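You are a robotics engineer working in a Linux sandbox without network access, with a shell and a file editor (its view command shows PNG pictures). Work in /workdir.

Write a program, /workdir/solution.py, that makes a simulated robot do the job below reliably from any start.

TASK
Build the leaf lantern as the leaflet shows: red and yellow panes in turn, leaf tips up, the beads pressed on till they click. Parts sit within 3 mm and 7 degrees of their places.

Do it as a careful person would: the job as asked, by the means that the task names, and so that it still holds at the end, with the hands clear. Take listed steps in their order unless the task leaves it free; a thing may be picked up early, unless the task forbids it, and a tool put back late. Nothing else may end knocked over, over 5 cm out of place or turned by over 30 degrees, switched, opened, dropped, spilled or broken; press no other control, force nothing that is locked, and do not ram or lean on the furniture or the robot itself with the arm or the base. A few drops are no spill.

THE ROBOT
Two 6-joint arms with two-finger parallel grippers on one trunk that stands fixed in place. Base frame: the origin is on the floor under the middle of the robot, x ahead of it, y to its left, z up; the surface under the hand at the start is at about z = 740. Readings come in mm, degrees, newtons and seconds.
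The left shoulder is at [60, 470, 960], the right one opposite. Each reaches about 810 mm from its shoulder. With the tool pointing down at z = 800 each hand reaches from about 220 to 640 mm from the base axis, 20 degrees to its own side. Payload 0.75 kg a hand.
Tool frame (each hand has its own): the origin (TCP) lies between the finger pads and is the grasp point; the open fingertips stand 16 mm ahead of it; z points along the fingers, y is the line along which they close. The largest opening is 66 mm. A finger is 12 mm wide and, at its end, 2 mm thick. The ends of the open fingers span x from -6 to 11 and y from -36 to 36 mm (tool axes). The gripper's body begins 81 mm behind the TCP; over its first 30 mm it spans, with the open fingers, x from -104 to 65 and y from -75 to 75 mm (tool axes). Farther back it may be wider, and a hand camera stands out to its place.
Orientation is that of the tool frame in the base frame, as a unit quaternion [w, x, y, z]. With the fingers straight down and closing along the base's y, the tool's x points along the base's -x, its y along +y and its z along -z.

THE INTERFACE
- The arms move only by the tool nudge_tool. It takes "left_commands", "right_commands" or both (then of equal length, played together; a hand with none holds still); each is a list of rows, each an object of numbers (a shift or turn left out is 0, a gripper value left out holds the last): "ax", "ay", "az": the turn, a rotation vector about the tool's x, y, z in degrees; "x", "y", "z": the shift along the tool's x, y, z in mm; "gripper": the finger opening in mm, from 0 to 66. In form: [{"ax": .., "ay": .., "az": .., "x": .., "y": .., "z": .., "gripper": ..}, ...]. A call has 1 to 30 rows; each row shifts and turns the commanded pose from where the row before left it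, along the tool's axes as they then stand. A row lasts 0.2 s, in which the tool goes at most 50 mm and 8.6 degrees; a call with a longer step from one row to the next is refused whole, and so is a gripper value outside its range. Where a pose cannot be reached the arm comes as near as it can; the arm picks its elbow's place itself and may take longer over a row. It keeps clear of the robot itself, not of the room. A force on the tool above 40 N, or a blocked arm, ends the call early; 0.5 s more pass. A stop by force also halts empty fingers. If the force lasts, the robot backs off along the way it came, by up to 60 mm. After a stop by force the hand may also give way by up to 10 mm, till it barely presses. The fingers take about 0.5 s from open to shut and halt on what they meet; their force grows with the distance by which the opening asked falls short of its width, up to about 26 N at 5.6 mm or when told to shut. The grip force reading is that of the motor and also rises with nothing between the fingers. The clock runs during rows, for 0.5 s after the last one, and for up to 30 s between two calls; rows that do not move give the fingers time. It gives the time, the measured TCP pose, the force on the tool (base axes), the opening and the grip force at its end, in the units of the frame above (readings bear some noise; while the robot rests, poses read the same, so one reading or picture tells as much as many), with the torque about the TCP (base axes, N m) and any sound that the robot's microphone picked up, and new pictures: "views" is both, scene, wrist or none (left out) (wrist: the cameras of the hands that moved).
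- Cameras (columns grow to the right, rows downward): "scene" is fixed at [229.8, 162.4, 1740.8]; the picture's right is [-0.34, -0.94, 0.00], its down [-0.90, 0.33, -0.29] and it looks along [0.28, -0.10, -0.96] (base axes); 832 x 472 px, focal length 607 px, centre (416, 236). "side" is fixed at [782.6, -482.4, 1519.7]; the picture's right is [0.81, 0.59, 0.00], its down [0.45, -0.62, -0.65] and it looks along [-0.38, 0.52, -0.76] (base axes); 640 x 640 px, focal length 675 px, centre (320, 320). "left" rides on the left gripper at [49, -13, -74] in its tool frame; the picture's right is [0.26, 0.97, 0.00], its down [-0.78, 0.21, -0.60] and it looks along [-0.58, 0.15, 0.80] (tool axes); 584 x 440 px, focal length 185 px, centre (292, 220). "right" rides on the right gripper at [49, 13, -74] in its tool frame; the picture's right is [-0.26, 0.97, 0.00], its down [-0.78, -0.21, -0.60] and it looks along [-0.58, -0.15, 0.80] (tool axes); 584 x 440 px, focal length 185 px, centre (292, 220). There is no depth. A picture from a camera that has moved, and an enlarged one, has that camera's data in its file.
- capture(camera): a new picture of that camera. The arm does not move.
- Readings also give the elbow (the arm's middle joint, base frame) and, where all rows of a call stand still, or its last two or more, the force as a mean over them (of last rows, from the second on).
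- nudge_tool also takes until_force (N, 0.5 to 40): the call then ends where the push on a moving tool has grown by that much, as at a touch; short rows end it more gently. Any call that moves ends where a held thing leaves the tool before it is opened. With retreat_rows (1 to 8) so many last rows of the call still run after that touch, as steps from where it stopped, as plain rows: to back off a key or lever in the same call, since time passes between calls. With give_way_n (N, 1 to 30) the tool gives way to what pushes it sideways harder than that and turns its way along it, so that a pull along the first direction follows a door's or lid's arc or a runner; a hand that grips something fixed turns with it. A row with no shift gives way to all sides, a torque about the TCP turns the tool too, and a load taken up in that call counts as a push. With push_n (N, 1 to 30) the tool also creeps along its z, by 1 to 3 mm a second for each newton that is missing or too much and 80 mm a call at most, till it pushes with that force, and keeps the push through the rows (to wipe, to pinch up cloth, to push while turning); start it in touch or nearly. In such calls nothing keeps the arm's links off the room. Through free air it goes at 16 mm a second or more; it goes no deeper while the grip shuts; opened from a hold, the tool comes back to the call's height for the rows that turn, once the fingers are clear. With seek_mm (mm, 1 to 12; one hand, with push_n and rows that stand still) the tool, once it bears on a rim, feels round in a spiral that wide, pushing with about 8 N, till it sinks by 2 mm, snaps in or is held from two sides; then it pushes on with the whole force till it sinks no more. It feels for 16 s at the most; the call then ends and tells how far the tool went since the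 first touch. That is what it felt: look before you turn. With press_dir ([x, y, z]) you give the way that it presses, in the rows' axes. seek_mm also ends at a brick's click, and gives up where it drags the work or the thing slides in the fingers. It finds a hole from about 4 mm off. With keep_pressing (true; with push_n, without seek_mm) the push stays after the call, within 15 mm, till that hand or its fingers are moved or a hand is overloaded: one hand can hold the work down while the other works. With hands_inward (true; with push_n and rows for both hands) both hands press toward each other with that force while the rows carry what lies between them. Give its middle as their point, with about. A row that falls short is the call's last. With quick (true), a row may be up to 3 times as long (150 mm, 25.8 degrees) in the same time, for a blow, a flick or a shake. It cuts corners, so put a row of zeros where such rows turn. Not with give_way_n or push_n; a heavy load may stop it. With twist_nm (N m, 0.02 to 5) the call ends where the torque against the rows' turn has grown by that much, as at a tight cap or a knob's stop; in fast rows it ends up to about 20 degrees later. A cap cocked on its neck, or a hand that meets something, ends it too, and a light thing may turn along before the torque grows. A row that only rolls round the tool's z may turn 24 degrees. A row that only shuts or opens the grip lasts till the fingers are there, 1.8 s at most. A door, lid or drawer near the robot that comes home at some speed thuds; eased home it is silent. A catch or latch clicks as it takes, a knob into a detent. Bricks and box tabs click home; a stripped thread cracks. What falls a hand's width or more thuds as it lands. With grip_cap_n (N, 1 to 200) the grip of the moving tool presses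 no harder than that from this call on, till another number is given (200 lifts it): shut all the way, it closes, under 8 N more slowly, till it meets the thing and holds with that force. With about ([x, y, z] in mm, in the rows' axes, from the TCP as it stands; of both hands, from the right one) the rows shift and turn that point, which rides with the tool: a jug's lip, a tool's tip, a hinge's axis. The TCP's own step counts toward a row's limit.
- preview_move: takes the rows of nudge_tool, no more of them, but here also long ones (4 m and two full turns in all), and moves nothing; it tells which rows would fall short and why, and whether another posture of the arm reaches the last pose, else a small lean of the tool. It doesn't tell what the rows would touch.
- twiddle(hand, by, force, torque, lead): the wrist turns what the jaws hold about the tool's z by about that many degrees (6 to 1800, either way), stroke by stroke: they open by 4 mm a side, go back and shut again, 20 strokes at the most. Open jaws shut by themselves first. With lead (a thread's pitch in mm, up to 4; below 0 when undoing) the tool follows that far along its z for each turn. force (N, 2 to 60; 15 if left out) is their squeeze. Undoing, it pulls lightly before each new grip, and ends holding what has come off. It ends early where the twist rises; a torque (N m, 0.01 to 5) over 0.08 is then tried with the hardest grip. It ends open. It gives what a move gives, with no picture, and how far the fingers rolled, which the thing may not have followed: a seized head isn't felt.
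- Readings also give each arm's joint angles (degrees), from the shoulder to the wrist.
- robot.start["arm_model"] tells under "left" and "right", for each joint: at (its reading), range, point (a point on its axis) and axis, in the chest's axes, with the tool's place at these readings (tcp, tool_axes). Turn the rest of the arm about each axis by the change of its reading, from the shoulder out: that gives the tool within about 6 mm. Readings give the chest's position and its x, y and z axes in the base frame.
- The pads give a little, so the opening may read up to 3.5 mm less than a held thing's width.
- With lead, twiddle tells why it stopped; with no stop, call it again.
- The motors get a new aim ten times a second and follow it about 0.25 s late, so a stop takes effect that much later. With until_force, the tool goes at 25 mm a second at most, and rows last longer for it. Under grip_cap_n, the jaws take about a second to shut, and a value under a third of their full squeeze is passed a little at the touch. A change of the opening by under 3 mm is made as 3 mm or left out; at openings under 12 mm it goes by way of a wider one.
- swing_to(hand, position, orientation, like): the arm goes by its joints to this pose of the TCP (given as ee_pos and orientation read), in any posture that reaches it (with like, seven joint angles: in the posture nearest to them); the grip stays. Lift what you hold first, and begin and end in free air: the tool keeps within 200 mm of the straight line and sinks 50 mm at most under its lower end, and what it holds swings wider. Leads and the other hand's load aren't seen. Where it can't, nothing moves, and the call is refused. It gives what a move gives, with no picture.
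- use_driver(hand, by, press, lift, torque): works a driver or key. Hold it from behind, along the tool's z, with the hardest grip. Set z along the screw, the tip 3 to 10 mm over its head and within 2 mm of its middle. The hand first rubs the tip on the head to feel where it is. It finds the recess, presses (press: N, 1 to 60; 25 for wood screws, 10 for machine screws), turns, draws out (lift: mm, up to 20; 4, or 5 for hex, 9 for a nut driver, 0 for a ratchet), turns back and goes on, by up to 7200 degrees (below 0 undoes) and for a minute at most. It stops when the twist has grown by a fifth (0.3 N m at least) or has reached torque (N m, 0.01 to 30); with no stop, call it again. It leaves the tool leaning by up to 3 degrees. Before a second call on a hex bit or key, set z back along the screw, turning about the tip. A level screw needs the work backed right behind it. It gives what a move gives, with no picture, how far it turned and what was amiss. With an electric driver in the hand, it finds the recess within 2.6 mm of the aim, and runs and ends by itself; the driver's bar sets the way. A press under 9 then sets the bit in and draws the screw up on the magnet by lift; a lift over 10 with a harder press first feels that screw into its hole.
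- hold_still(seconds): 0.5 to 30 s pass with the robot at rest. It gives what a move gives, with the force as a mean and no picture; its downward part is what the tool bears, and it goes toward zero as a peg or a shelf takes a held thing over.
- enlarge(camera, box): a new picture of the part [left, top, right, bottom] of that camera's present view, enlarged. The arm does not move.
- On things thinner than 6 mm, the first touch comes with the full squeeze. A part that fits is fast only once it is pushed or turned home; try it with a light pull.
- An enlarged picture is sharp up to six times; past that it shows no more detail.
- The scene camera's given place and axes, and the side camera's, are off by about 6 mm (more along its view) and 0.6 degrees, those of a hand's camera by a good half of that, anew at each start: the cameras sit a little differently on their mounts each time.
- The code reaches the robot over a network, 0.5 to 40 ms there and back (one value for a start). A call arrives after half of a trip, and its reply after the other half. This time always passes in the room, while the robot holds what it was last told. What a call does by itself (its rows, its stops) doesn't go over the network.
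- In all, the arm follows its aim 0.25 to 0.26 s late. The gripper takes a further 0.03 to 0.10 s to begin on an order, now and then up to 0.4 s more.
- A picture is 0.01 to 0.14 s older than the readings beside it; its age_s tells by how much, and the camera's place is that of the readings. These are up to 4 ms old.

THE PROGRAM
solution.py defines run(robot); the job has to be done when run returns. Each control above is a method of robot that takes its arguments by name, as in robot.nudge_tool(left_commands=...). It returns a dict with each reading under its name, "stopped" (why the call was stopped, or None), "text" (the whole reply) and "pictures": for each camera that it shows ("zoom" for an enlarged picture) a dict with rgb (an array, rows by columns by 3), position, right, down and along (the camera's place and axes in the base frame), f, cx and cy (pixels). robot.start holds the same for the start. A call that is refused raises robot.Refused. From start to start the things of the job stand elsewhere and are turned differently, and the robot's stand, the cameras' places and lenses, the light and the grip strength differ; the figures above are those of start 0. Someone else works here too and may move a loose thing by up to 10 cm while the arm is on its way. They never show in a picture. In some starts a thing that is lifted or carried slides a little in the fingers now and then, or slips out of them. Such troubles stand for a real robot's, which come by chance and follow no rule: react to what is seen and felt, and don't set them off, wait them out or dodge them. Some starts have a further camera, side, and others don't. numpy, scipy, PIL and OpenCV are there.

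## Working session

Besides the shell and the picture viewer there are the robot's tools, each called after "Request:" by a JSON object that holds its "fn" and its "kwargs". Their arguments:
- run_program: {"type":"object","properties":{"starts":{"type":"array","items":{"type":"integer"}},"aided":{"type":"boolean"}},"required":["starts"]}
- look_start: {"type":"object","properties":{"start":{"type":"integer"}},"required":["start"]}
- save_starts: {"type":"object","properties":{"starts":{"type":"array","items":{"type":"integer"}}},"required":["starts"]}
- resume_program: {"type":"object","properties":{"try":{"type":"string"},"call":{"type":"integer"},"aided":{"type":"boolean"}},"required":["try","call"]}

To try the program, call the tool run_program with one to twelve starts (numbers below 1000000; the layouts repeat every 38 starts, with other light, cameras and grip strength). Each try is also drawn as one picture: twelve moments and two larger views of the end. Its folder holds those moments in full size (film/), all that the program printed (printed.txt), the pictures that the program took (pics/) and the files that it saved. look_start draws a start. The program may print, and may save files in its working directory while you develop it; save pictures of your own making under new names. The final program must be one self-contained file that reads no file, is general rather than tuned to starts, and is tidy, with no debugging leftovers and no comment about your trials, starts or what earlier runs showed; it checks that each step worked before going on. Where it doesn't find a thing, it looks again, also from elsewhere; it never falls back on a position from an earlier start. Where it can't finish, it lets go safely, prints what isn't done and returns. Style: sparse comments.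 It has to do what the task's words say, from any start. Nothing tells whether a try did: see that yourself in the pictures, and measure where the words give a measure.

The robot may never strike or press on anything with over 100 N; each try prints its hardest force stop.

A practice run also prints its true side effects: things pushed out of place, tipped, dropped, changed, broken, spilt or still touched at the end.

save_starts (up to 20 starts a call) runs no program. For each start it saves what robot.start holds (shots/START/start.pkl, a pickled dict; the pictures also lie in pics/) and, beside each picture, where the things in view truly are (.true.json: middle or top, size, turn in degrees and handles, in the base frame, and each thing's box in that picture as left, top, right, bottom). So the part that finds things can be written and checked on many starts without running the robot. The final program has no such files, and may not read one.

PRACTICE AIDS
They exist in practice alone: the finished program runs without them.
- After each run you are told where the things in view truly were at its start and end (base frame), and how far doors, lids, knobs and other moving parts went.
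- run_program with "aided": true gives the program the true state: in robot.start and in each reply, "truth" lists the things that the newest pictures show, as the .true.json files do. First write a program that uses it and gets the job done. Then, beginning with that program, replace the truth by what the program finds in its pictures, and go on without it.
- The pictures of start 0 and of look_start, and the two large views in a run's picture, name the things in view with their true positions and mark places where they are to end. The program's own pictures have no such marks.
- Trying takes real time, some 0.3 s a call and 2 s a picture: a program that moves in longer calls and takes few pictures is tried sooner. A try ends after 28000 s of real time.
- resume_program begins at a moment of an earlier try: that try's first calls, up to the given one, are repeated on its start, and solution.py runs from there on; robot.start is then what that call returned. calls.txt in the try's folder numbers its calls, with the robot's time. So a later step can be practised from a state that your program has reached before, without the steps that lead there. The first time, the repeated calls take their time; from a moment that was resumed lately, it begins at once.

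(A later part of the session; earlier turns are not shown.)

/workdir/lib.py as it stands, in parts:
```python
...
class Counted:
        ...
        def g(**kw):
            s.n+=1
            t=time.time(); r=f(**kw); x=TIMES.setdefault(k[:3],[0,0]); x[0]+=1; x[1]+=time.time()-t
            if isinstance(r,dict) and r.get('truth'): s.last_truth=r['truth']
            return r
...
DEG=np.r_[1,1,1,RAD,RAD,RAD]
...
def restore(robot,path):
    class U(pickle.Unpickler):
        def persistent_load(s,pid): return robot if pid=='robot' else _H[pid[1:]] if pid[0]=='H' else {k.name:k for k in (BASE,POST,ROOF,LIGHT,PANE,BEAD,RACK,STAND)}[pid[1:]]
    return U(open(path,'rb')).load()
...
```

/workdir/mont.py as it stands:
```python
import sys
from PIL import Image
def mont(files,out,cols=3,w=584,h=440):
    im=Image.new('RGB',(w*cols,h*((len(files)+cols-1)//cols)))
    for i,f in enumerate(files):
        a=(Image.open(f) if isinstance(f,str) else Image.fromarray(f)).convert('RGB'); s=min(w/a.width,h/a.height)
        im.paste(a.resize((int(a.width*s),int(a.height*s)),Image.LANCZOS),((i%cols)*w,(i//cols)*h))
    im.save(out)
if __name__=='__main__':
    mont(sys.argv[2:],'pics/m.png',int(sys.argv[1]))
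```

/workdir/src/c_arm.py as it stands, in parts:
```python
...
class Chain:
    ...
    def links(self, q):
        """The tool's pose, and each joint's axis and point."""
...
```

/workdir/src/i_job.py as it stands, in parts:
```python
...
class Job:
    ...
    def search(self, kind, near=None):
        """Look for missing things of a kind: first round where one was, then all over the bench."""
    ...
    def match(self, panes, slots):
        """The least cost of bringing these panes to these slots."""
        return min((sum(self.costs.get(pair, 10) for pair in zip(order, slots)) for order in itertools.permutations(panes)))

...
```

```bash
cd /workdir; cat plot.py | head -30; cat > t33.py <<'E'
from lib import *
M=pickle.load(open('runs/%s/moves.pkl'%sys.argv[1],'rb'))
import glob
j=restore(None,sorted(glob.glob('runs/%s/ck_*.pkl'%sys.argv[1]))[0])
a=j.arms[sys.argv[2]=='right']; ch=a.chain
for m in M:
    side,free,n,pause,q0,c0,anchor,way,run,cmd,q1,load,J,call=m
    if side==a.side and int(sys.argv[3])<=call<=int(sys.argv[4]):
        d=np.degrees(cmd-q1); g=gap(ch.fk(q1),ch.fk(cmd))/DEG
        w=ch.links(cmd)[2][4]-ch.shoulder; w1=ch.links(q1)[2][4]-ch.shoulder
        print(call,'F' if free else '-',n,'q',np.degrees(q1)[[1,2,4]].round(),'mv',np.degrees(q1-q0)[[1,2,4]].round(1),'d',d[[1,2,4]].round(2),'rad %.1f'%(np.linalg.norm(w)-np.linalg.norm(w1)),'cart',g[:3].round(1))
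E
python3 t33.py 028_start52 right 800 935
```

```text
import numpy as np, cv2
def plot(series,path,w=1400,h=220):
    im=np.full((h*len(series),w,3),255,np.uint8); cols=[(200,0,0),(0,0,220),(0,150,0),(150,0,150),(0,150,150),(0,0,0)]
    for i,(name,ys) in enumerate(series):
        allv=np.concatenate([np.asarray(y[1] if isinstance(y,tuple) else y,float) for y in ys]); lo,hi=np.nanmin(allv),np.nanmax(allv); hi+=1e-9
        allx=np.concatenate([np.asarray(y[0],float) if isinstance(y,tuple) else np.arange(len(y)) for y in ys]); x0,x1=allx.min(),allx.max()+1e-9
        Y=lambda v:int(i*h+h-10-(v-lo)/(hi-lo)*(h-25))
        st=10**np.floor(np.log10((hi-lo)/2)); st=st*(5 if (hi-lo)/st>14 else 2 if (hi-lo)/st>7 else 1)
        for v in np.arange(np.ceil(lo/st)*st,hi,st):
            cv2.line(im,(50,Y(v)),(w,Y(v)),(215,215,215)); cv2.putText(im,'%.4g'%round(v,6),(2,Y(v)+4),0,.4,(0,0,0))
        cv2.putText(im,name+'  x %.3g..%.3g'%(x0,x1),(60,i*h+12),0,.5,(0,0,0))
        for y,c in zip(ys,cols):
            sc=isinstance(y,tuple); x,y=y if sc else (np.arange(len(y)),y)
            P=[(int(55+(a-x0)/(x1-x0)*(w-65)),Y(b)) for a,b in zip(x,y) if np.isfinite(b)]
            for p in P: cv2.circle(im,p,2,c,-1)
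            if not sc: cv2.polylines(im,[np.array(P)],False,c)
    cv2.imwrite(path,im)
808 F 16 q [46. 69. 65.] mv [ 69.8 -52.1 -17.8] d [ 0.24 -1.68  0.38] rad 4.2 cart [5.1 6.  5.8]
811 F 29 q [59. 37. 84.] mv [ 13.5 -31.9  18.5] d [ 0.39 -2.51  1.4 ] rad 2.8 cart [1.9 4.8 9.1]
814 F 20 q [44. 77. 48.] mv [-15.8  40.2 -36.1] d [-2.74 -0.55  0.06] rad 1.6 cart [ 5.5  7.8 29.7]
817 F 4 q [47. 75. 46.] mv [ 3.1 -1.5 -2.4] d [-0.16 -0.8  -0.43] rad 2.2 cart [4.7 4.6 6.3]
818 F 1 q [47. 75. 46.] mv [ 0.  0. -0.] d [-1.46 -0.45  0.2 ] rad 1.3 cart [ 3.8  4.5 16.4]
821 F 4 q [50. 74. 44.] mv [ 2.6 -1.2 -2.1] d [ 0.07 -1.35  0.2 ] rad 3.7 cart [4.9 4.7 6.2]
822 F 1 q [50. 74. 43.] mv [ 0.   0.2 -0.3] d [-1.46 -0.58  0.01] rad 1.6 cart [ 5.2  5.8 17.5]
824 - 2 q [49. 74. 44.] mv [-0.5  0.1  0.8] d [-3.08 -0.55  0.28] rad 1.5 cart [ 8.1  7.9 33.7]
825 - 2 q [49. 74. 44.] mv [-0.5  0.   0.4] d [-3.04 -0.56  0.18] rad 1.5 cart [ 8.2  7.7 33.4]
826 - 2 q [48. 74. 44.] mv [-0.7  0.1  0.1] d [-2.85 -0.58  0.45] rad 1.6 cart [ 6.9  6.6 31.2]
829 F 1 q [48. 74. 45.] mv [-0.5  0.1  0.9] d [-2.95 -0.99  0.11] rad 2.7 cart [ 9.9  8.7 35.3]
830 F 15 q [44. 54. 53.] mv [ -3.9 -19.6   7.1] d [ 0.05 -1.05  0.48] rad 2.0 cart [0.9 2.6 5.9]
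831 F 1 q [44. 55. 52.] mv [ 0.3  0.5 -0.7] d [ 0.01 -0.92  0.32] rad 1.8 cart [1.7 1.9 5.6]
834 F 1 q [44. 55. 52.] mv [ 0.2  0.  -0.3] d [ 0.24 -1.28  0.28] rad 2.5 cart [2.5 3.  5.7]
835 F 1 q [44. 55. 51.] mv [ 0.1  0.  -0.1] d [ 0.2  -1.32  0.53] rad 2.6 cart [1.9 2.9 6. ]
836 F 1 q [45. 55. 51.] mv [ 0.2  0.  -0. ] d [ 0.15 -1.77  0.9 ] rad 3.4 cart [1.3 4.4 9. ]
839 F 1 q [45. 55. 51.] mv [ 0.3 -0.1  0.1] d [-0.07 -1.23  0.38] rad 2.4 cart [2.3 2.9 8.6]
840 F 1 q [45. 55. 52.] mv [ 0.1 -0.5  0.7] d [-2.94 -0.82  0.12] rad 1.6 cart [ 2.8  3.6 38.7]
841 F 1 q [45. 55. 52.] mv [-0. -0. -0.] d [-1.37 -1.06  0.37] rad 2.0 cart [ 2.4  3.2 22.2]
842 - 5 q [45. 56. 50.] mv [ 0.3  1.5 -1.8] d [-0.06 -0.5  -0.41] rad 1.0 cart [1.4 3.4 4.7]
845 - 1 q [45. 57. 49.] mv [-0.2  0.8 -1.5] d [-1.21 -0.93  0.58] rad 1.9 cart [ 1.   3.5 19. ]
850 F 6 q [37. 63. 51.] mv [-7.5  5.8  1.5] d [-2.52 -0.84  0.68] rad 1.9 cart [ 1.5  0.9 32. ]
851 F 9 q [44. 74. 63.] mv [ 6.4 11.  12. ] d [-0.08 -1.01  0.99] rad 2.8 cart [1.5 2.9 5.4]
854 F 1 q [43. 74. 63.] mv [-0.3 -0.3  0.8] d [-2.9  -1.21  0.65] rad 3.3 cart [10.1  6.4 32. ]
855 F 19 q [58. 46. 77.] mv [ 14.5 -27.9  13.6] d [-0.01 -1.57  0.56] rad 2.4 cart [4.6 3.1 8. ]
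858 F 17 q [41. 76. 48.] mv [-16.5  30.1 -28.6] d [-2.61 -0.64 -0.02] rad 1.8 cart [ 6.7  7.8 29.3]
861 F 4 q [45. 75. 45.] mv [ 3.5 -1.2 -2.5] d [-0.08 -1.25 -0.15] rad 3.5 cart [5.6 6.8 7.8]
862 F 1 q [45. 76. 45.] mv [-0.   0.1 -0.6] d [-1.39 -1.03  0.4 ] rad 2.9 cart [ 6.4  6.3 19.2]
865 F 4 q [47. 74. 44.] mv [ 2.8 -1.4 -1.2] d [-0.03 -1.31 -0.14] rad 3.6 cart [6.2 6.5 7.6]
866 F 1 q [47. 74. 43.] mv [-0.   0.  -0.4] d [-1.42 -0.95  0.22] rad 2.6 cart [ 7.8  5.5 19.3]
868 - 2 q [46. 74. 44.] mv [-1.   0.2  0.9] d [-2.56 -1.11  0.51] rad 3.1 cart [ 9.9  7.4 31.5]
869 - 2 q [45. 74. 45.] mv [-0.8  0.   0.6] d [-2.58 -1.58  0.84] rad 4.3 cart [10.9  7.9 34. ]
872 F 14 q [57. 25. 84.] mv [ 11.9 -49.9  39. ] d [  4.69 -11.03   5.61] rad 4.0 cart [1.  4.7 9.5]
873 F 1 q [59. 23. 84.] mv [ 1.3 -1.5  0.6] d [ 2.17 -5.9   2.68] rad 2.4 cart [1.4 4.  9.2]
876 F 1 q [59. 23. 84.] mv [ 0.2 -0.9  0.1] d [-0.12 -2.17  0.55] rad 1.0 cart [ 1.5  3.4 14.1]
877 F 1 q [59. 25. 83.] mv [-0.1  2.4 -1.5] d [-0.05 -4.48  2.1 ] rad 2.4 cart [ 2.5  3.8 25.9]
878 F 1 q [59. 25. 83.] mv [ 0.  -0.2  0.3] d [-0.06 -4.94  2.21] rad 2.5 cart [ 2.3  4.8 28.6]
879 F 1 q [59. 23. 84.] mv [ 0.  -1.3  0.6] d [ 0.05 -3.89  1.73] rad 1.8 cart [ 1.5  3.7 21.5]
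880 F 1 q [59. 25. 83.] mv [-0.1  1.3 -0.7] d [ 1.89 -5.58  2.69] rad 2.8 cart [ 1.3  4.  10.4]
881 F 1 q [59. 24. 83.] mv [ 0.1 -0.7  0.4] d [ 0.06 -4.62  2.11] rad 2.2 cart [ 1.5  4.4 25.4]
882 F 1 q [59. 25. 83.] mv [-0.1  1.  -0.7] d [ 0.15 -4.95  2.25] rad 2.6 cart [ 1.8  5.1 26.4]
885 F 1 q [59. 25. 82.] mv [ 0.1 -0.2  0.2] d [ 0.03 -4.98  2.23] rad 2.6 cart [ 2.2  5.  27.9]
886 F 1 q [59. 24. 83.] mv [ 0.1 -1.5  0.7] d [ 0.1  -3.7   1.41] rad 1.8 cart [ 2.1  4.  20.2]
887 F 1 q [59. 26. 82.] mv [-0.1  2.1 -1.2] d [ 0.05 -4.98  2.31] rad 2.7 cart [ 2.4  4.8 27.6]
888 F 1 q [59. 24. 83.] mv [ 0.  -1.3  0.9] d [ 0.12 -4.44  1.92] rad 2.2 cart [ 1.2  5.1 24. ]
889 F 1 q [58. 25. 83.] mv [-0.1  0.4 -0.4] d [ 0.14 -4.19  1.8 ] rad 2.2 cart [ 1.4  4.9 22.3]
890 - 4 q [58. 28. 80.] mv [-0.7  3.3 -3. ] d [-1.49 -3.61  1.83] rad 2.5 cart [ 2.   4.8 37.1]
893 - 1 q [59. 26. 80.] mv [ 1.4 -2.6  1.1] d [-0.32 -0.1  -0.  ] rad 0.1 cart [0.2 0.7 4.2]
901 F 6 q [55. 25. 87.] mv [-3.7 -1.5  5.2] d [-1.61 -3.77  1.58] rad 2.1 cart [ 0.5  3.8 38.7]
902 F 6 q [40. 59. 51.] mv [-14.7  34.1 -35.8] d [-2.69 -0.87  0.28] rad 1.9 cart [-0.2  4.3 35.4]
905 F 4 q [40. 61. 49.] mv [ 0.3  1.9 -2.3] d [ 0.31 -1.44  0.66] rad 3.2 cart [2.  3.  5.3]
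906 F 1 q [41. 61. 49.] mv [ 0.3  0.  -0. ] d [ 0.09 -1.46  0.23] rad 3.2 cart [2.7 4.5 8.6]
907 - 2 q [41. 62. 48.] mv [ 0.1  0.3 -0.8] d [ 0.29 -1.22  0.59] rad 2.7 cart [0.6 3.4 4. ]
922 - 5 q [40. 59. 51.] mv [-0.1 -3.2  1.6] d [-2.54 -1.61  0.37] rad 3.4 cart [ 3.1  4.4 38.7]
925 F 6 q [37. 53. 90.] mv [-2.5 -6.6 38.6] d [-1.85 -2.43  1.03] rad 4.4 cart [ 1.   4.4 30. ]
928 F 6 q [40. 59. 51.] mv [  2.6   6.4 -38.7] d [ 0.21 -1.1   0.13] rad 2.3 cart [3.  2.3 5. ]
931 F 4 q [40. 61. 49.] mv [ 0.4  1.7 -2.2] d [ 0.34 -1.26  0.36] rad 2.8 cart [2.4 2.9 4.2]
932 F 1 q [41. 61. 49.] mv [ 0.2  0.  -0.1] d [ 0.31 -1.54  0.64] rad 3.4 cart [1.8 3.8 6. ]
933 - 3 q [41. 62. 48.] mv [ 0.2  0.5 -0.9] d [ 0.3  -1.14  0.41] rad 2.5 cart [1.9 2.6 3.8]
```

```bash
cd /workdir; awk '/^bead 5 from/{f=1} f' runs/028_start76/log.txt | cut -c1-200 | sed -n 12,60p; ls runs/028_start76/show | grep -B4 -A1 nolantern; grep checkpoint runs/028_start76/log.txt | tail -4 | cut -c1-50
```

```text
  hold bead [-0.7   0.14  0.99  0.1  -0.21 -0.25] 0.62 0.53 94 2
    #152
bead 5 from [ 341.87 -176.93   14.51] 2.8 [('fit', 'l', ((0, 0, 7.9), 0, 45), 1)]
  lantern [ 0.32 -0.32 -0.01 -0.   -0.   -0.21] 0.54 144 None
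    #153
  hold bead [-0.16  0.1   0.5   0.06  0.13 -0.17] 0.7 0.62 95 2
    #154
   T  base 531,91/-90/0 | pa@0 r53 z29 t0 | pa@121 r54 z29 t0 | pa@181 r54 z29 t0 | pa@240 r54 z29 t0 | pa@300 r54 z29 t0 | pa@61 r53 z29 t0 | po@151 r62 z16 t0 | po@211 r63 z16 t0 | po@270 r62 z16 t0
  lantern [-0.    0.31  0.06 -0.01 -0.   -0.13] 0.5 138 None
    #155
  hold bead [-0.13  0.02  0.23  0.04  0.06 -0.1 ] 0.69 0.69 95 2
    #156
   T  base 531,91/-90/0 | pa@0 r53 z29 t0 | pa@121 r54 z29 t0 | pa@181 r54 z29 t0 | pa@240 r54 z29 t0 | pa@300 r54 z29 t0 | pa@61 r53 z29 t0 | po@151 r62 z16 t0 | po@211 r63 z16 t0 | po@270 r62 z16 t0
  hover [-0.42  0.07 11.5  -0.04 -0.14 -0.08] 0.94
  probe [ 0.34 -2.64  8.2  -1.1  -0.12  0.4 ] [-1.6  1.1  7.7]
  lantern [ 1.47 -2.2   0.07 -0.   -0.   -0.64] 0.44 116 None
    #157
  hold bead [-0.04  0.01  0.08  0.04 -0.64 -0.1 ] 0.71 0.65 96 2
    #158
   T  base 531,91/-90/0 | pa@121 r52 z29 t1 | pa@181 r53 z29 t1 | pa@241 r55 z29 t1 | pa@299 r55 z29 t2 | pa@359 r54 z29 t1 | pa@59 r52 z29 t1 | po@150 r61 z16 t1 | po@211 r63 z16 t1 | po@270 r64 z16 
  seen [-0.31  0.58  7.72 -1.78 -0.16  1.04]
  lantern [-1.16  1.58 -0.04 -0.01 -0.01  0.38] 0.41 123 None
    #159
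  hold bead [ 0.05 -0.01  0.04 -0.   -0.12  0.01] 0.71 0.67 90 2
    #160
   T  base 531,91/-90/0 | pa@120 r53 z29 t0 | pa@181 r54 z29 t0 | pa@240 r54 z29 t0 | pa@300 r54 z29 t0 | pa@359 r53 z29 t0 | pa@61 r53 z29 t0 | po@151 r62 z16 t0 | po@211 r63 z16 t0 | po@270 r63 z16 
  hover [ 0.33 -0.09 11.55  0.31  0.15 -0.06] 0.77
  probe [ 1.05 -0.84  8.18 -0.36 -0.51 -0.22] [ 9.2 -5.4  1.9]
  lantern [-0.36 -0.03  0.04 -0.   -0.01 -0.01] 0.47 119 None
    #161
  hold bead [-0.02  0.02 -0.04  0.   -0.05 -0.05] 0.73 0.58 95 2
    #162
   T  base 531,91/-90/0 | pa@120 r53 z29 t0 | pa@181 r54 z29 t0 | pa@240 r54 z29 t0 | pa@300 r54 z29 t0 | pa@359 r53 z29 t0 | pa@61 r53 z29 t0 | po@151 r62 z16 t0 | po@211 r63 z16 t0 | po@270 r63 z16 
  seen [ 1.7  -0.12  8.01 -0.49 -0.58 -0.19]
  lantern [-0.16  0.09  0.15 -0.01 -0.    0.14] 0.53 144 None
    #163
  hold bead [-0.03  0.02  0.03 -0.01 -0.09  0.02] 0.73 0.65 95 2
    #164
   T  base 531,91/-90/0 | pa@120 r53 z29 t0 | pa@181 r54 z29 t0 | pa@240 r54 z29 t0 | pa@299 r54 z29 t0 | pa@359 r53 z29 t0 | pa@61 r53 z29 t0 | po@151 r62 z16 t0 | po@211 r63 z16 t0 | po@270 r63 z16 
  hover [-0.71  1.17  9.15 -0.48  0.7  -0.29] 2.37
  probe [ 0.47  0.95  8.38 -0.27 -0.46 -0.15] [ 5.2 -2.2  0.9]
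  lantern [ 0.69 -0.25  0.06 -0.    0.   -0.03] 0.45 111 None
    #165
  hold bead [ 0.04 -0.01 -0.07 -0.02  0.1   0.  ] 0.74 0.59 93 2
    #166
   T  base 531,91/-90/0 | pa@120 r53 z29 t0 | pa@181 r54 z29 t0 | pa@240 r54 z29 t0 | pa@300 r54 z29 t0 | pa@359 r53 z29 t0 | pa@61 r53 z29 t0 | po@151 r62 z16 t0 | po@211 r63 z16 t0 | po@270 r63 z16 
  seen [ 0.07  1.86  7.97 -0.22 -0.53 -0.12]
  lantern [-0.82  0.65  0.05 -0.01 -0.01  0.09] 0.44 132 None
    #167
177_lantern_base.jpg
177_lantern_base.pkl
178_hold_bead.jpg
178_hold_bead.pkl
179_nolantern_base.jpg
179_nolantern_base.pkl
180_search_base.jpg
checkpoint 618 pane 3 cpu 107 {'swi': (2, 0.55), '
checkpoint 661 roof 0 cpu 110 {'swi': (2, 0.55), '
checkpoint 761 trouble cpu 120 {'swi': (2, 0.55), 
checkpoint 928 end cpu 164 {'swi': (2, 0.55), 'nud
```

```bash
cd /workdir; awk '/^bead 5 from/{f=1} f' runs/028_start76/log.txt | cut -c1-140 | sed -n 61,125p | grep -v '#\|   T '; d=runs/028_start76/show; python3 mont.py 2 $d/153_lantern_base.jpg $d/165_lantern_base.jpg $d/177_lantern_base.jpg $d/179_nolantern_base.jpg
```

```text
  hold bead [-0.04 -0.03  0.05  0.01 -0.16 -0.01] 0.73 0.55 95 2
  hover [0.14 1.33 8.03 0.03 0.29 0.1 ] 4.61
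  probe [ 0.92 -2.21  7.3  -0.92 -0.14  0.3 ] [0.3 0.  6.8]
  lantern [ 1.55 -3.79  0.07 -0.   -0.   -1.57] 0.38 110 None
  hold bead [-0.04 -0.21 -4.47  0.07  3.75 -0.16] 0.68 0.68 55 2
  seen [ 0.48  7.49  9.92  2.78 -0.09  2.05]
  lantern [-0.8   3.99  0.01 -0.   -0.    1.14] 0.38 121 None
  hold bead [ 2.2   0.12 -2.97  0.02  8.71 -0.25] 0.57 0.57 81 2
  hover [ 0.47  0.64 11.9  -0.03  0.3  -0.61] 0.97
  probe [ 2.31 -1.35 11.65 -0.89 -0.51  0.29] [-0.8  0.4  8.7]
  lantern [ 1.62 -1.8   0.08  0.01  0.   -0.18] 0.45 123 None
  hold bead [ 0.38  0.12 -0.6   0.04  0.18 -0.09] 0.58 0.59 80 2
  seen [ 1.37  1.85 11.18 -0.73 -0.48  0.51]
  lantern [-1.22  0.02  0.19 -0.   -0.01 -0.41] 0.36 117 None
  hold bead [ 0.22  0.05 -0.38  0.04  0.14 -0.12] 0.58 0.58 80 2
  hover [-0.43 -0.22 14.37 -0.2  -0.45  0.15] 1.97
  probe [-1.12 -0.56  3.   -0.23  0.17  0.12] [-2.9  1.2  3.9]
  lantern [-0.77  0.77 -0.   -0.01 -0.01  0.47] 0.42 93 None
  hold bead [ 0.03  0.06 -0.07  0.07  0.17 -0.19] 0.45 0.49 82 2
  seen [-0.27 -1.33  2.99 -0.12  0.23 -0.26]
  press 3 0 [ 1.16 -0.12  3.03] -2.2 4.0 False 0
  press 6 0 [ 0.35 -0.93  1.68] 3.7 7.4 False 0
  press 9 0 [-0.56 -0.99  0.19] 6.4 9.3 False 0
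  press 12 0 [-0.92 -0.76  0.1 ] 0.1 13.1 False 0
  press 15 0 [-0.89 -0.68  0.08] -0.4 13.2 False 0
  press 19 0 [-0.48 -1.16 -0.31] 8.8 18.0 False 0
  home [-0.57 -1.24 -0.3  -0.55  0.68  0.54] [ 7.95 -4.2  17.98] 0
click left ((0, 0, 15.8), 0, 30)
  lantern [-0.28  0.65  0.01 -0.   -0.    0.4 ] 0.12 236 True
  TROUBLE the base is not where it was
checkpoint 761 trouble cpu 120 {'swi': (2, 0.55), 'nud': (463, 1.88), 'cap': (156, 0.57), 'enl': (140, 0.5)}
   cand base 671.0 205.0 0.46 [702.36 198.84  -9.  ] 29 0.27 104
   cand base 633.0 -57.0 0.3 [642.15 -40.27  -0.  ] 27 0.37 63
   cand base 671.0 159.0 0.28 [664.22 137.43  -9.  ] 28 0.23 100
   cand base 337.0 35.0 0.28 [296.54  32.58   0.  ] 30 0.38 33
   cand base 641.0 239.0 0.28 [684.81 223.44  -0.  ] 33 0.17 104
   cand base 613.0 437.0 0.27 [625.72 419.31  -0.  ] 6 0.16 94
   cand base 627.0 195.0 0.22 [622.89 179.15   0.  ] 19 0.15 133
  search base ['base']
   cand base 671.0 215.0 0.37 [702.26 210.6   -9.  ] 30 0.18 292
   cand base 331.0 31.0 0.36 [291.39  41.06   0.  ] 30 0.21 98
   cand base 671.0 91.0 0.35 [698.    86.75  -9.  ] 29 0.22 429
   cand base 671.0 169.0 0.34 [667.49 136.74  -9.  ] 28 0.15 401
   cand base 671.0 45.0 0.32 [696.81  63.33  -9.  ] 30 0.23 448
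   cand base 331.0 -15.0 0.3 [290.57 -26.26  -0.  ] 30 0.08 241
```

View /workdir/pics/m.png

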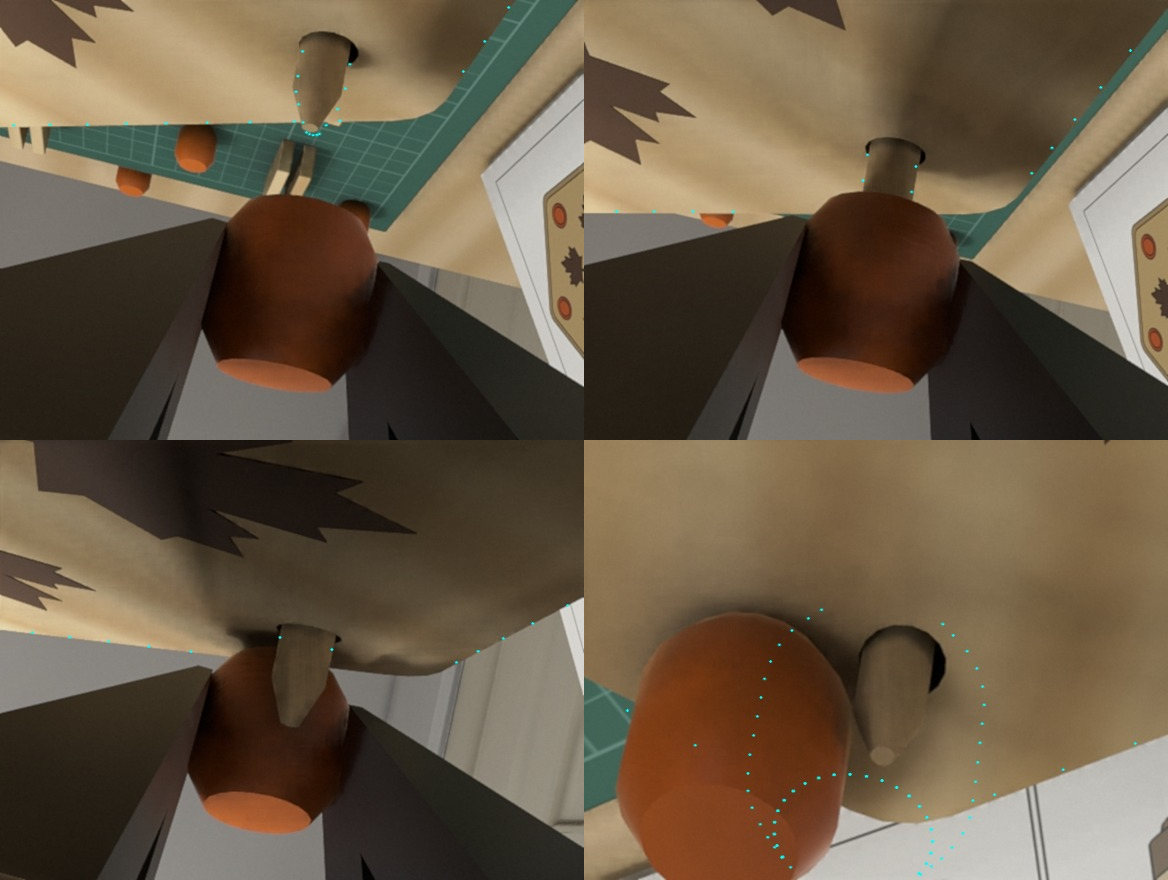

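```bash
cd /workdir; d=runs/028_start76/show; python3 mont.py 3 $d/154_hold_bead.jpg $d/166_hold_bead.jpg $d/168_hold_bead.jpg $d/170_hold_bead.jpg $d/172_hold_bead.jpg $d/174_hold_bead.jpg $d/176_hold_bead.jpg $d/178_hold_bead.jpg $d/151*.jpg
```

```text
(no output)
```

View /workdir/pics/m.png

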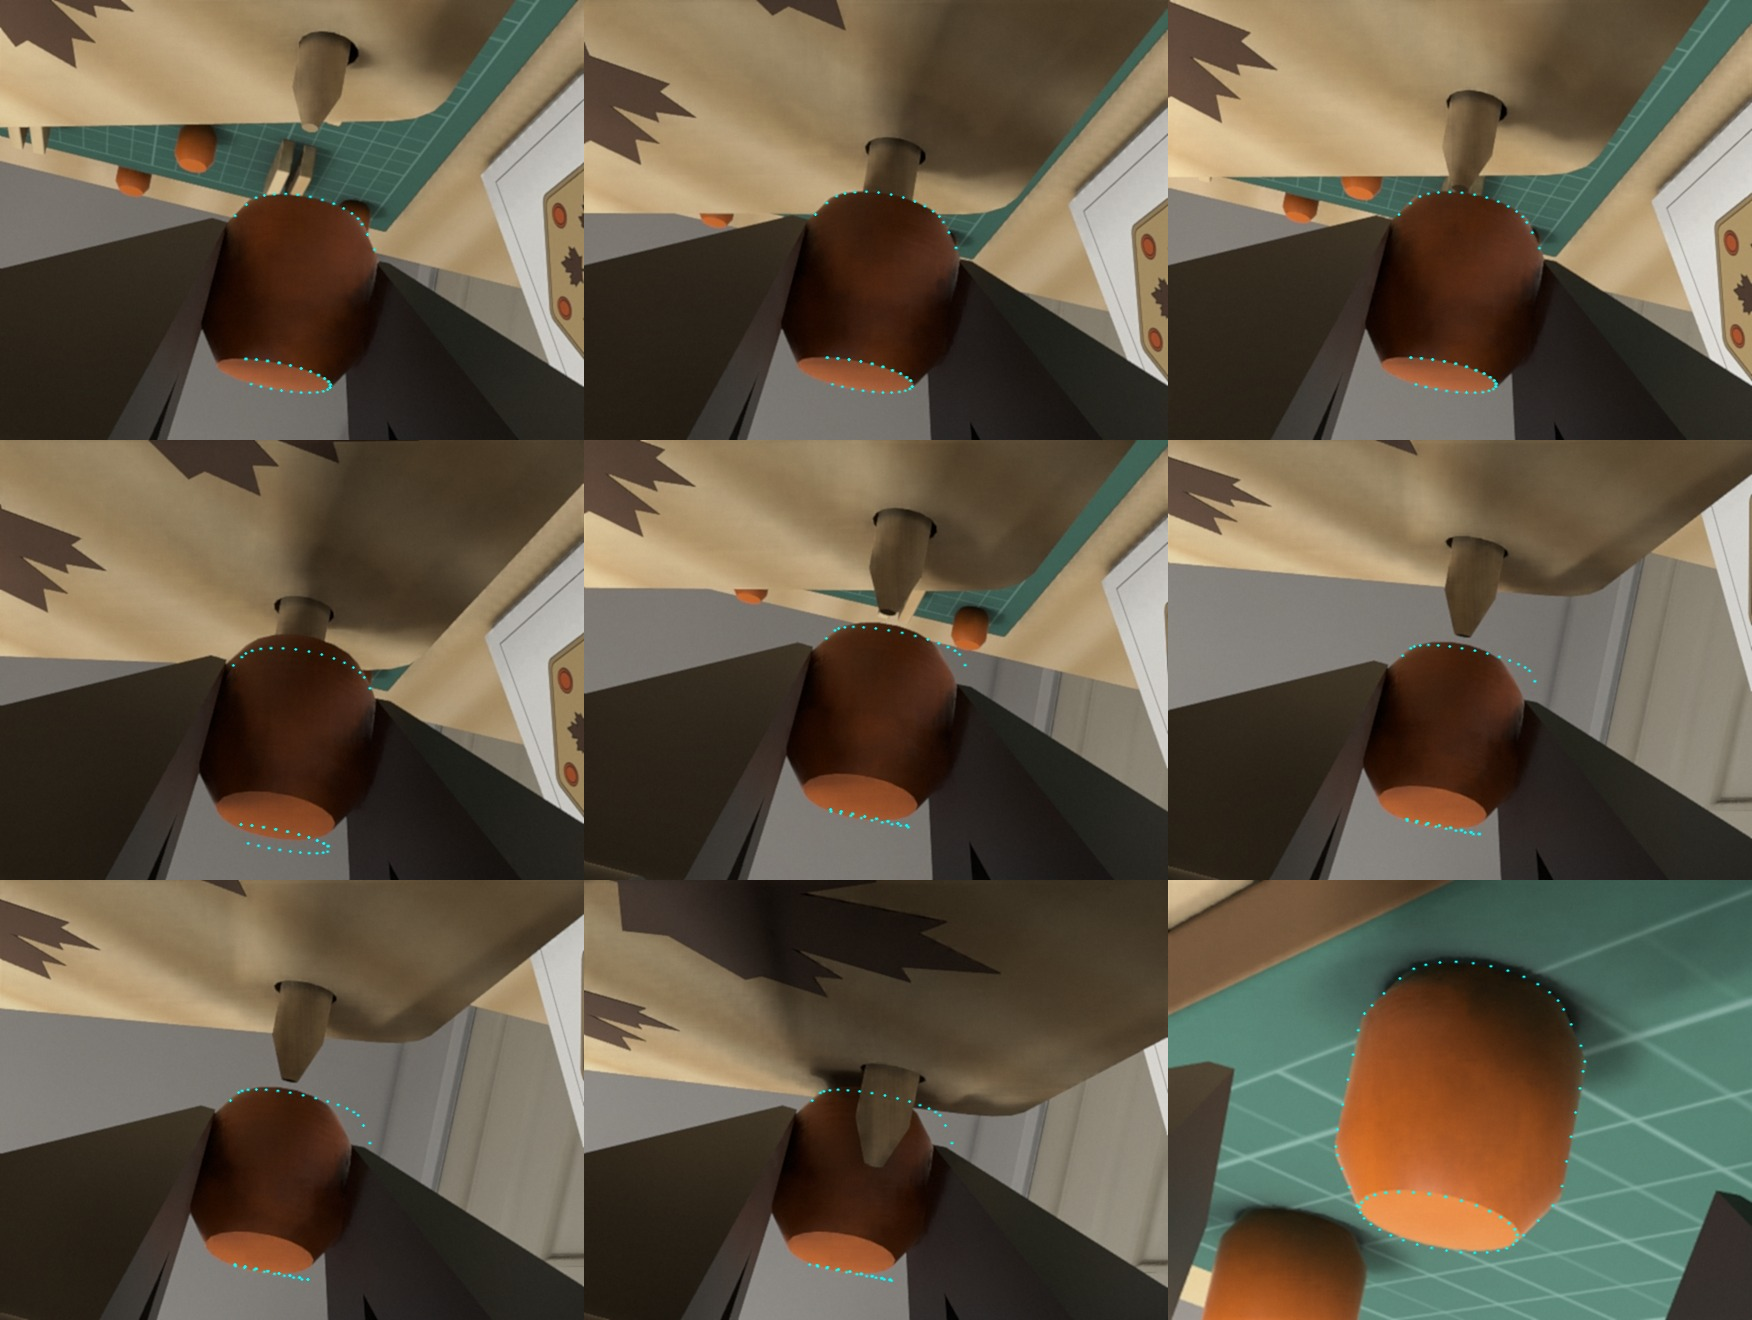

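```bash
cd /workdir; python3 t33.py 028_start76 left 676 752
```

```text
676 F 4 q [65. 51. 19.] mv [ 5.1 -7.4  1.6] d [-0.38 -0.61 -0.19] rad 1.1 cart [ 3.8 -3.2  9.6]
677 F 1 q [65. 50. 19.] mv [ 0.1 -0.4  0.2] d [-1.83  0.37 -0.63] rad -0.7 cart [ 1.2 -5.6 21.9]
678 F 1 q [65. 50. 19.] mv [-0.1  0.3 -0.1] d [-1.77  0.63 -0.74] rad -1.1 cart [ 1.3 -4.4 19.5]
680 - 2 q [64. 51. 19.] mv [-1.1  0.6  0.6] d [-2.9   0.34 -0.41] rad -0.6 cart [ 2.3 -7.6 34.8]
681 - 2 q [63. 52. 20.] mv [-0.8  0.3  0.5] d [-3.01  0.38 -0.3 ] rad -0.7 cart [ 1.9 -7.2 35.6]
684 F 1 q [62. 52. 20.] mv [-0.7  0.3  0.3] d [-3.1   0.45 -0.11] rad -0.8 cart [ 2.5 -6.1 35.8]
685 F 21 q [55. 39. 68.] mv [ -6.5 -13.7  47.7] d [ 0.08 -1.45 -0.25] rad 1.8 cart [ 2.6 -4.3  8.7]
686 F 1 q [56. 38. 67.] mv [ 0.7 -0.2 -0.7] d [-0.17 -0.93 -0.03] rad 1.1 cart [ 1.  -3.3  7.8]
689 F 1 q [57. 38. 67.] mv [ 0.5 -0.1  0.2] d [-0.37 -0.38 -0.46] rad 0.5 cart [ 2.9 -1.1  7.6]
690 F 1 q [57. 38. 67.] mv [ 0.1 -0.1 -0.4] d [-0.23 -0.7   0.1 ] rad 0.9 cart [ 2.  -0.1  6.3]
693 F 1 q [57. 39. 67.] mv [0.2 0.  0.2] d [-0.37 -0.06 -0.08] rad 0.1 cart [ 1.  -0.5  5.7]
694 - 4 q [57. 40. 65.] mv [ 0.   1.1 -1.4] d [ 0.23 -0.01  0.08] rad 0.0 cart [ 0.3  2.  -4.3]
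697 F 2 q [59. 34. 69.] mv [ 2.5 -6.2  3.9] d [-0.91 -0.12 -0.12] rad 0.1 cart [ 0.3 -2.  11. ]
700 F 1 q [58. 35. 68.] mv [-0.9  1.2 -0.4] d [-3.45  1.1  -0.4 ] rad -1.2 cart [ 1.   0.  33.3]
701 F 1 q [58. 35. 68.] mv [-0.2  0.3  0.1] d [-3.43  0.98 -0.41] rad -1.1 cart [ 1.  -0.3 33.2]
702 - 4 q [58. 37. 67.] mv [-0.4  1.7 -1.5] d [-3.08  1.57 -0.97] rad -1.9 cart [ 0.9 -0.7 26.2]
705 F 2 q [57. 37. 68.] mv [-0.6 -0.2  0.8] d [-3.14 -0.2  -0.07] rad 0.2 cart [ 1.1 -2.8 37. ]
708 F 1 q [57. 38. 67.] mv [ 0.   1.1 -0.2] d [-0.37 -0.87  0.2 ] rad 1.1 cart [ 2.2 -0.8  9.6]
709 F 1 q [57. 36. 68.] mv [ 0.2 -2.2  0.7] d [-1.96  1.16 -0.88] rad -1.4 cart [ 0.9 -0.6 16.1]
710 F 1 q [57. 37. 68.] mv [0.  0.6 0. ] d [-1.94  1.33 -0.9 ] rad -1.6 cart [-0.  -1.3 15. ]
711 F 1 q [58. 37. 68.] mv [0.6 0.2 0.2] d [-0.96  0.26 -0.33] rad -0.3 cart [ 1.2 -0.5  9.6]
712 F 1 q [58. 37. 68.] mv [-0.  -0.1 -0. ] d [-3.69  0.67 -0.81] rad -0.8 cart [ 3.2 -1.1 38.5]
713 F 1 q [58. 37. 68.] mv [ 0.  -0.1  0. ] d [-2.17 -0.23 -0.06] rad 0.3 cart [ 2.1 -1.4 26.3]
714 - 4 q [57. 38. 67.] mv [-0.8  1.6 -1.5] d [-2.87  1.21 -0.98] rad -1.5 cart [ 0.5 -2.2 25.4]
717 F 2 q [58. 36. 68.] mv [ 0.9 -2.8  1.8] d [-0.82  0.14 -0.47] rad -0.2 cart [-0.3 -3.3  8.9]
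720 F 1 q [58. 37. 68.] mv [ 0.2  0.6 -0.2] d [-2.28  0.7  -0.55] rad -0.8 cart [ 1.6 -0.8 22.4]
721 F 1 q [57. 37. 68.] mv [-0.5  0.4 -0.2] d [-3.16  0.05 -0.52] rad -0.1 cart [ 2.7 -2.4 36.5]
722 F 1 q [57. 37. 68.] mv [ 0.   0.  -0.2] d [-0.48 -0.43 -0.16] rad 0.5 cart [ 1.9 -1.   8.4]
723 F 1 q [57. 37. 68.] mv [0.  0.2 0.1] d [-1.95  0.44 -0.38] rad -0.5 cart [ 1.2 -1.1 20.1]
724 F 1 q [57. 37. 68.] mv [-0.  -0.7  0.3] d [-1.88  0.19 -0.62] rad -0.2 cart [ 2.1 -1.8 21. ]
725 F 1 q [57. 38. 67.] mv [ 0.   0.9 -0.6] d [-2.02  0.06 -0.31] rad -0.1 cart [ 0.1 -3.6 22.3]
726 - 3 q [57. 38. 66.] mv [-0.1  0.8 -1.3] d [-0.1   0.32 -0.2 ] rad -0.4 cart [-1.7 -1.1 -2. ]
729 F 2 q [59. 35. 68.] mv [ 2.1 -3.3  1.9] d [-0.46 -0.52 -0.14] rad 0.6 cart [ 2.5 -0.8  9.5]
732 F 1 q [58. 41. 65.] mv [-1.1  5.5 -2.7] d [-3.19  0.72 -0.55] rad -1.0 cart [ 2.1 -1.  33.2]
733 F 1 q [58. 43. 64.] mv [-0.6  2.3 -1. ] d [-3.24  0.82 -0.57] rad -1.2 cart [ 1.5 -1.7 33.2]
734 F 1 q [57. 44. 63.] mv [-0.4  1.2 -0.6] d [-3.3   0.74 -0.61] rad -1.1 cart [ 1.9 -1.3 33.5]
735 - 4 q [57. 46. 61.] mv [-0.6  1.7 -1.9] d [ 0.06  0.91 -0.36] rad -1.5 cart [-2.8 -0.3 -7.1]
738 F 2 q [57. 45. 62.] mv [ 0.2 -0.8  0.8] d [-0.48 -0.74  0.13] rad 1.1 cart [-0.7 -4.   9.2]
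741 F 1 q [57. 45. 62.] mv [ 0.1 -0.1  0.3] d [-1.9   0.18 -0.32] rad -0.3 cart [ 0.2 -3.6 21.5]
742 F 1 q [57. 45. 63.] mv [ 0.  -0.4  0.1] d [-1.85  0.45 -0.64] rad -0.7 cart [ 1.6 -1.7 19.2]
743 F 1 q [57. 46. 62.] mv [ 0.   0.7 -0.1] d [-0.48 -0.46  0.04] rad 0.7 cart [ 1.2 -1.5  8.6]
744 F 1 q [57. 46. 62.] mv [ 0.  -0.  -0.4] d [-1.86 -0.81  0.2 ] rad 1.3 cart [ 2.5 -2.4 26.5]
745 F 1 q [57. 46. 62.] mv [-0.  -0.   0.1] d [-1.77 -0.93  0.27] rad 1.4 cart [ 2.4 -2.9 26.9]
746 F 1 q [57. 45. 62.] mv [-0.3 -0.2  0.1] d [-2.94 -0.04 -0.19] rad 0.1 cart [ 2.  -2.  34.1]
747 - 5 q [58. 46. 62.] mv [ 1.1  0.1 -0.2] d [-0.3   0.18 -0.32] rad -0.3 cart [ 0.5 -0.5  2.2]
750 - 2 q [57. 46. 61.] mv [-0.3  0.6 -0.6] d [-2.92  0.63 -0.47] rad -1.0 cart [ 3.2  0.6 29.3]
```

```bash
cd /workdir; cat > t34.py <<'E'
import glob,re,sys
import numpy as np
def arr(s): return np.array([float(x) for x in re.search(r'\[([^\]]*)\]',s).group(1).split()])
rows=[]
for f in sorted(glob.glob('runs/02[5-9]*/log.txt')+glob.glob('runs/03*/log.txt')):
    cur=None; hold=np.zeros(6)
    for l in open(f):
        if l.startswith('  grip'): hold=np.zeros(6); cur=None
        m=re.match(r"bead (\d) from .*\[\('fit', '(.)', \(\(0, 0, 7.9\), 0, (-?\d+)\)",l)
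        if m: cur=dict(f=f[5:16],slot=m.group(1),arm=m.group(2),tilt=int(m.group(3)),probes=[],lan=[],lock=[],hold=None); rows.append(cur)
        elif re.match(r'(bead|click|post|pane|roof|tea)',l): cur=None
        if l.startswith('  hold bead'): hold=hold+arr(l)
        if cur is not None:
            if l.startswith('  lantern'): cur['lan'].append(arr(l)); cur['lock'].append(l.split()[-1][0])
            if l.startswith('  probe'):
                cur['probes'].append(arr(l))
                if cur['hold'] is None: cur['hold']=hold.copy()
np.set_printoptions(precision=1,suppress=True,linewidth=200)
for t in sorted({r['tilt'] for r in rows}):
    R=[r for r in rows if r['tilt']==t and r['probes']]
    if not R: continue
    H=np.array([r['hold'] for r in R]); print('tilt',t,'n',len(R),'attempts',np.bincount([len(r['probes']) for r in R])[1:],'hold x,z,ay mean',H[:,[0,2,4]].mean(0),'sd',H[:,[0,2,4]].std(0))
    for r in R:
        if len(r['probes'])>1: print('   ',r['f'],r['slot'],r['arm'],''.join(r['lock'][:3]),'hold',r['hold'][[0,2,4]],'z',np.array([p[2] for p in r['probes']]))
E
python3 t34.py
```

```text
tilt -45 n 1 attempts [1] hold x,z,ay mean [0.6 0.8 3.1] sd [0. 0. 0.]
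tilt 0 n 13 attempts [12  1] hold x,z,ay mean [ 0.1 -0.3  0.1] sd [0.5 0.7 0.4]
    028_start41 4 r TTT hold [0.1 0.2 0.2] z [5.  2.6]
tilt 15 n 28 attempts [27  0  1] hold x,z,ay mean [-0.7 -0.5 -0.5] sd [0.7 0.4 0.2]
    025_start46 4 r TTT hold [-0.7 -0.8 -0.6] z [8.1 8.  1.4]
tilt 30 n 30 attempts [25  4  1] hold x,z,ay mean [-0.5 -0.  -0.3] sd [0.9 0.8 0.5]
    026_start44 4 r TTT hold [ 0.5  0.7 -0.8] z [6.  3.3]
    026_start44 3 r TTT hold [-0.5 -0.  -0.3] z [6.8 1.9]
    028_start56 5 r TTT hold [ 0.6  0.2 -0.5] z [8.5 1.2]
    028_start57 3 r TTT hold [-1.1  0.5 -1.3] z [8.3 1.5]
    028_start78 3 r TTT hold [2.4 2.  0.9] z [5.5 4.8 0.7]
tilt 45 n 16 attempts [10  3  1  1  0  1] hold x,z,ay mean [-1.1  0.2 -0.5] sd [0.8 0.9 0.6]
    026_start44 0 l NNT hold [ 0.3 -0.  -0.3] z [7.6 1.1]
    026_start53 4 r TTT hold [-2.7  0.3  0.1] z [7.9 1. ]
    026_start53 1 l TTT hold [ 0.3 -0.  -0.3] z [8.3 8.2 1.5]
    026_start53 0 l TNT hold [-0.8 -0.2  0.1] z [8.5 8.3 8.4 1.6]
    028_start52 5 r TTT hold [-1.7  0.3 -0.4] z [8.7 0.8]
    028_start76 5 l NNN hold [-1.   1.7 -0. ] z [ 8.2  8.2  8.4  7.3 11.7  3. ]
tilt 60 n 9 attempts [6 3] hold x,z,ay mean [-0.4  0.3 -0.1] sd [1.  0.7 0.6]
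    028_start55 1 r TTT hold [ 0.9  0.9 -0.5] z [3.8 0.9]
    028_start56 2 r TTT hold [ 0.2 -0.7 -0. ] z [3.8 1.1]
    028_start57 1 r TTT hold [ 0.5  0.7 -0.1] z [4.5 2. ]
```

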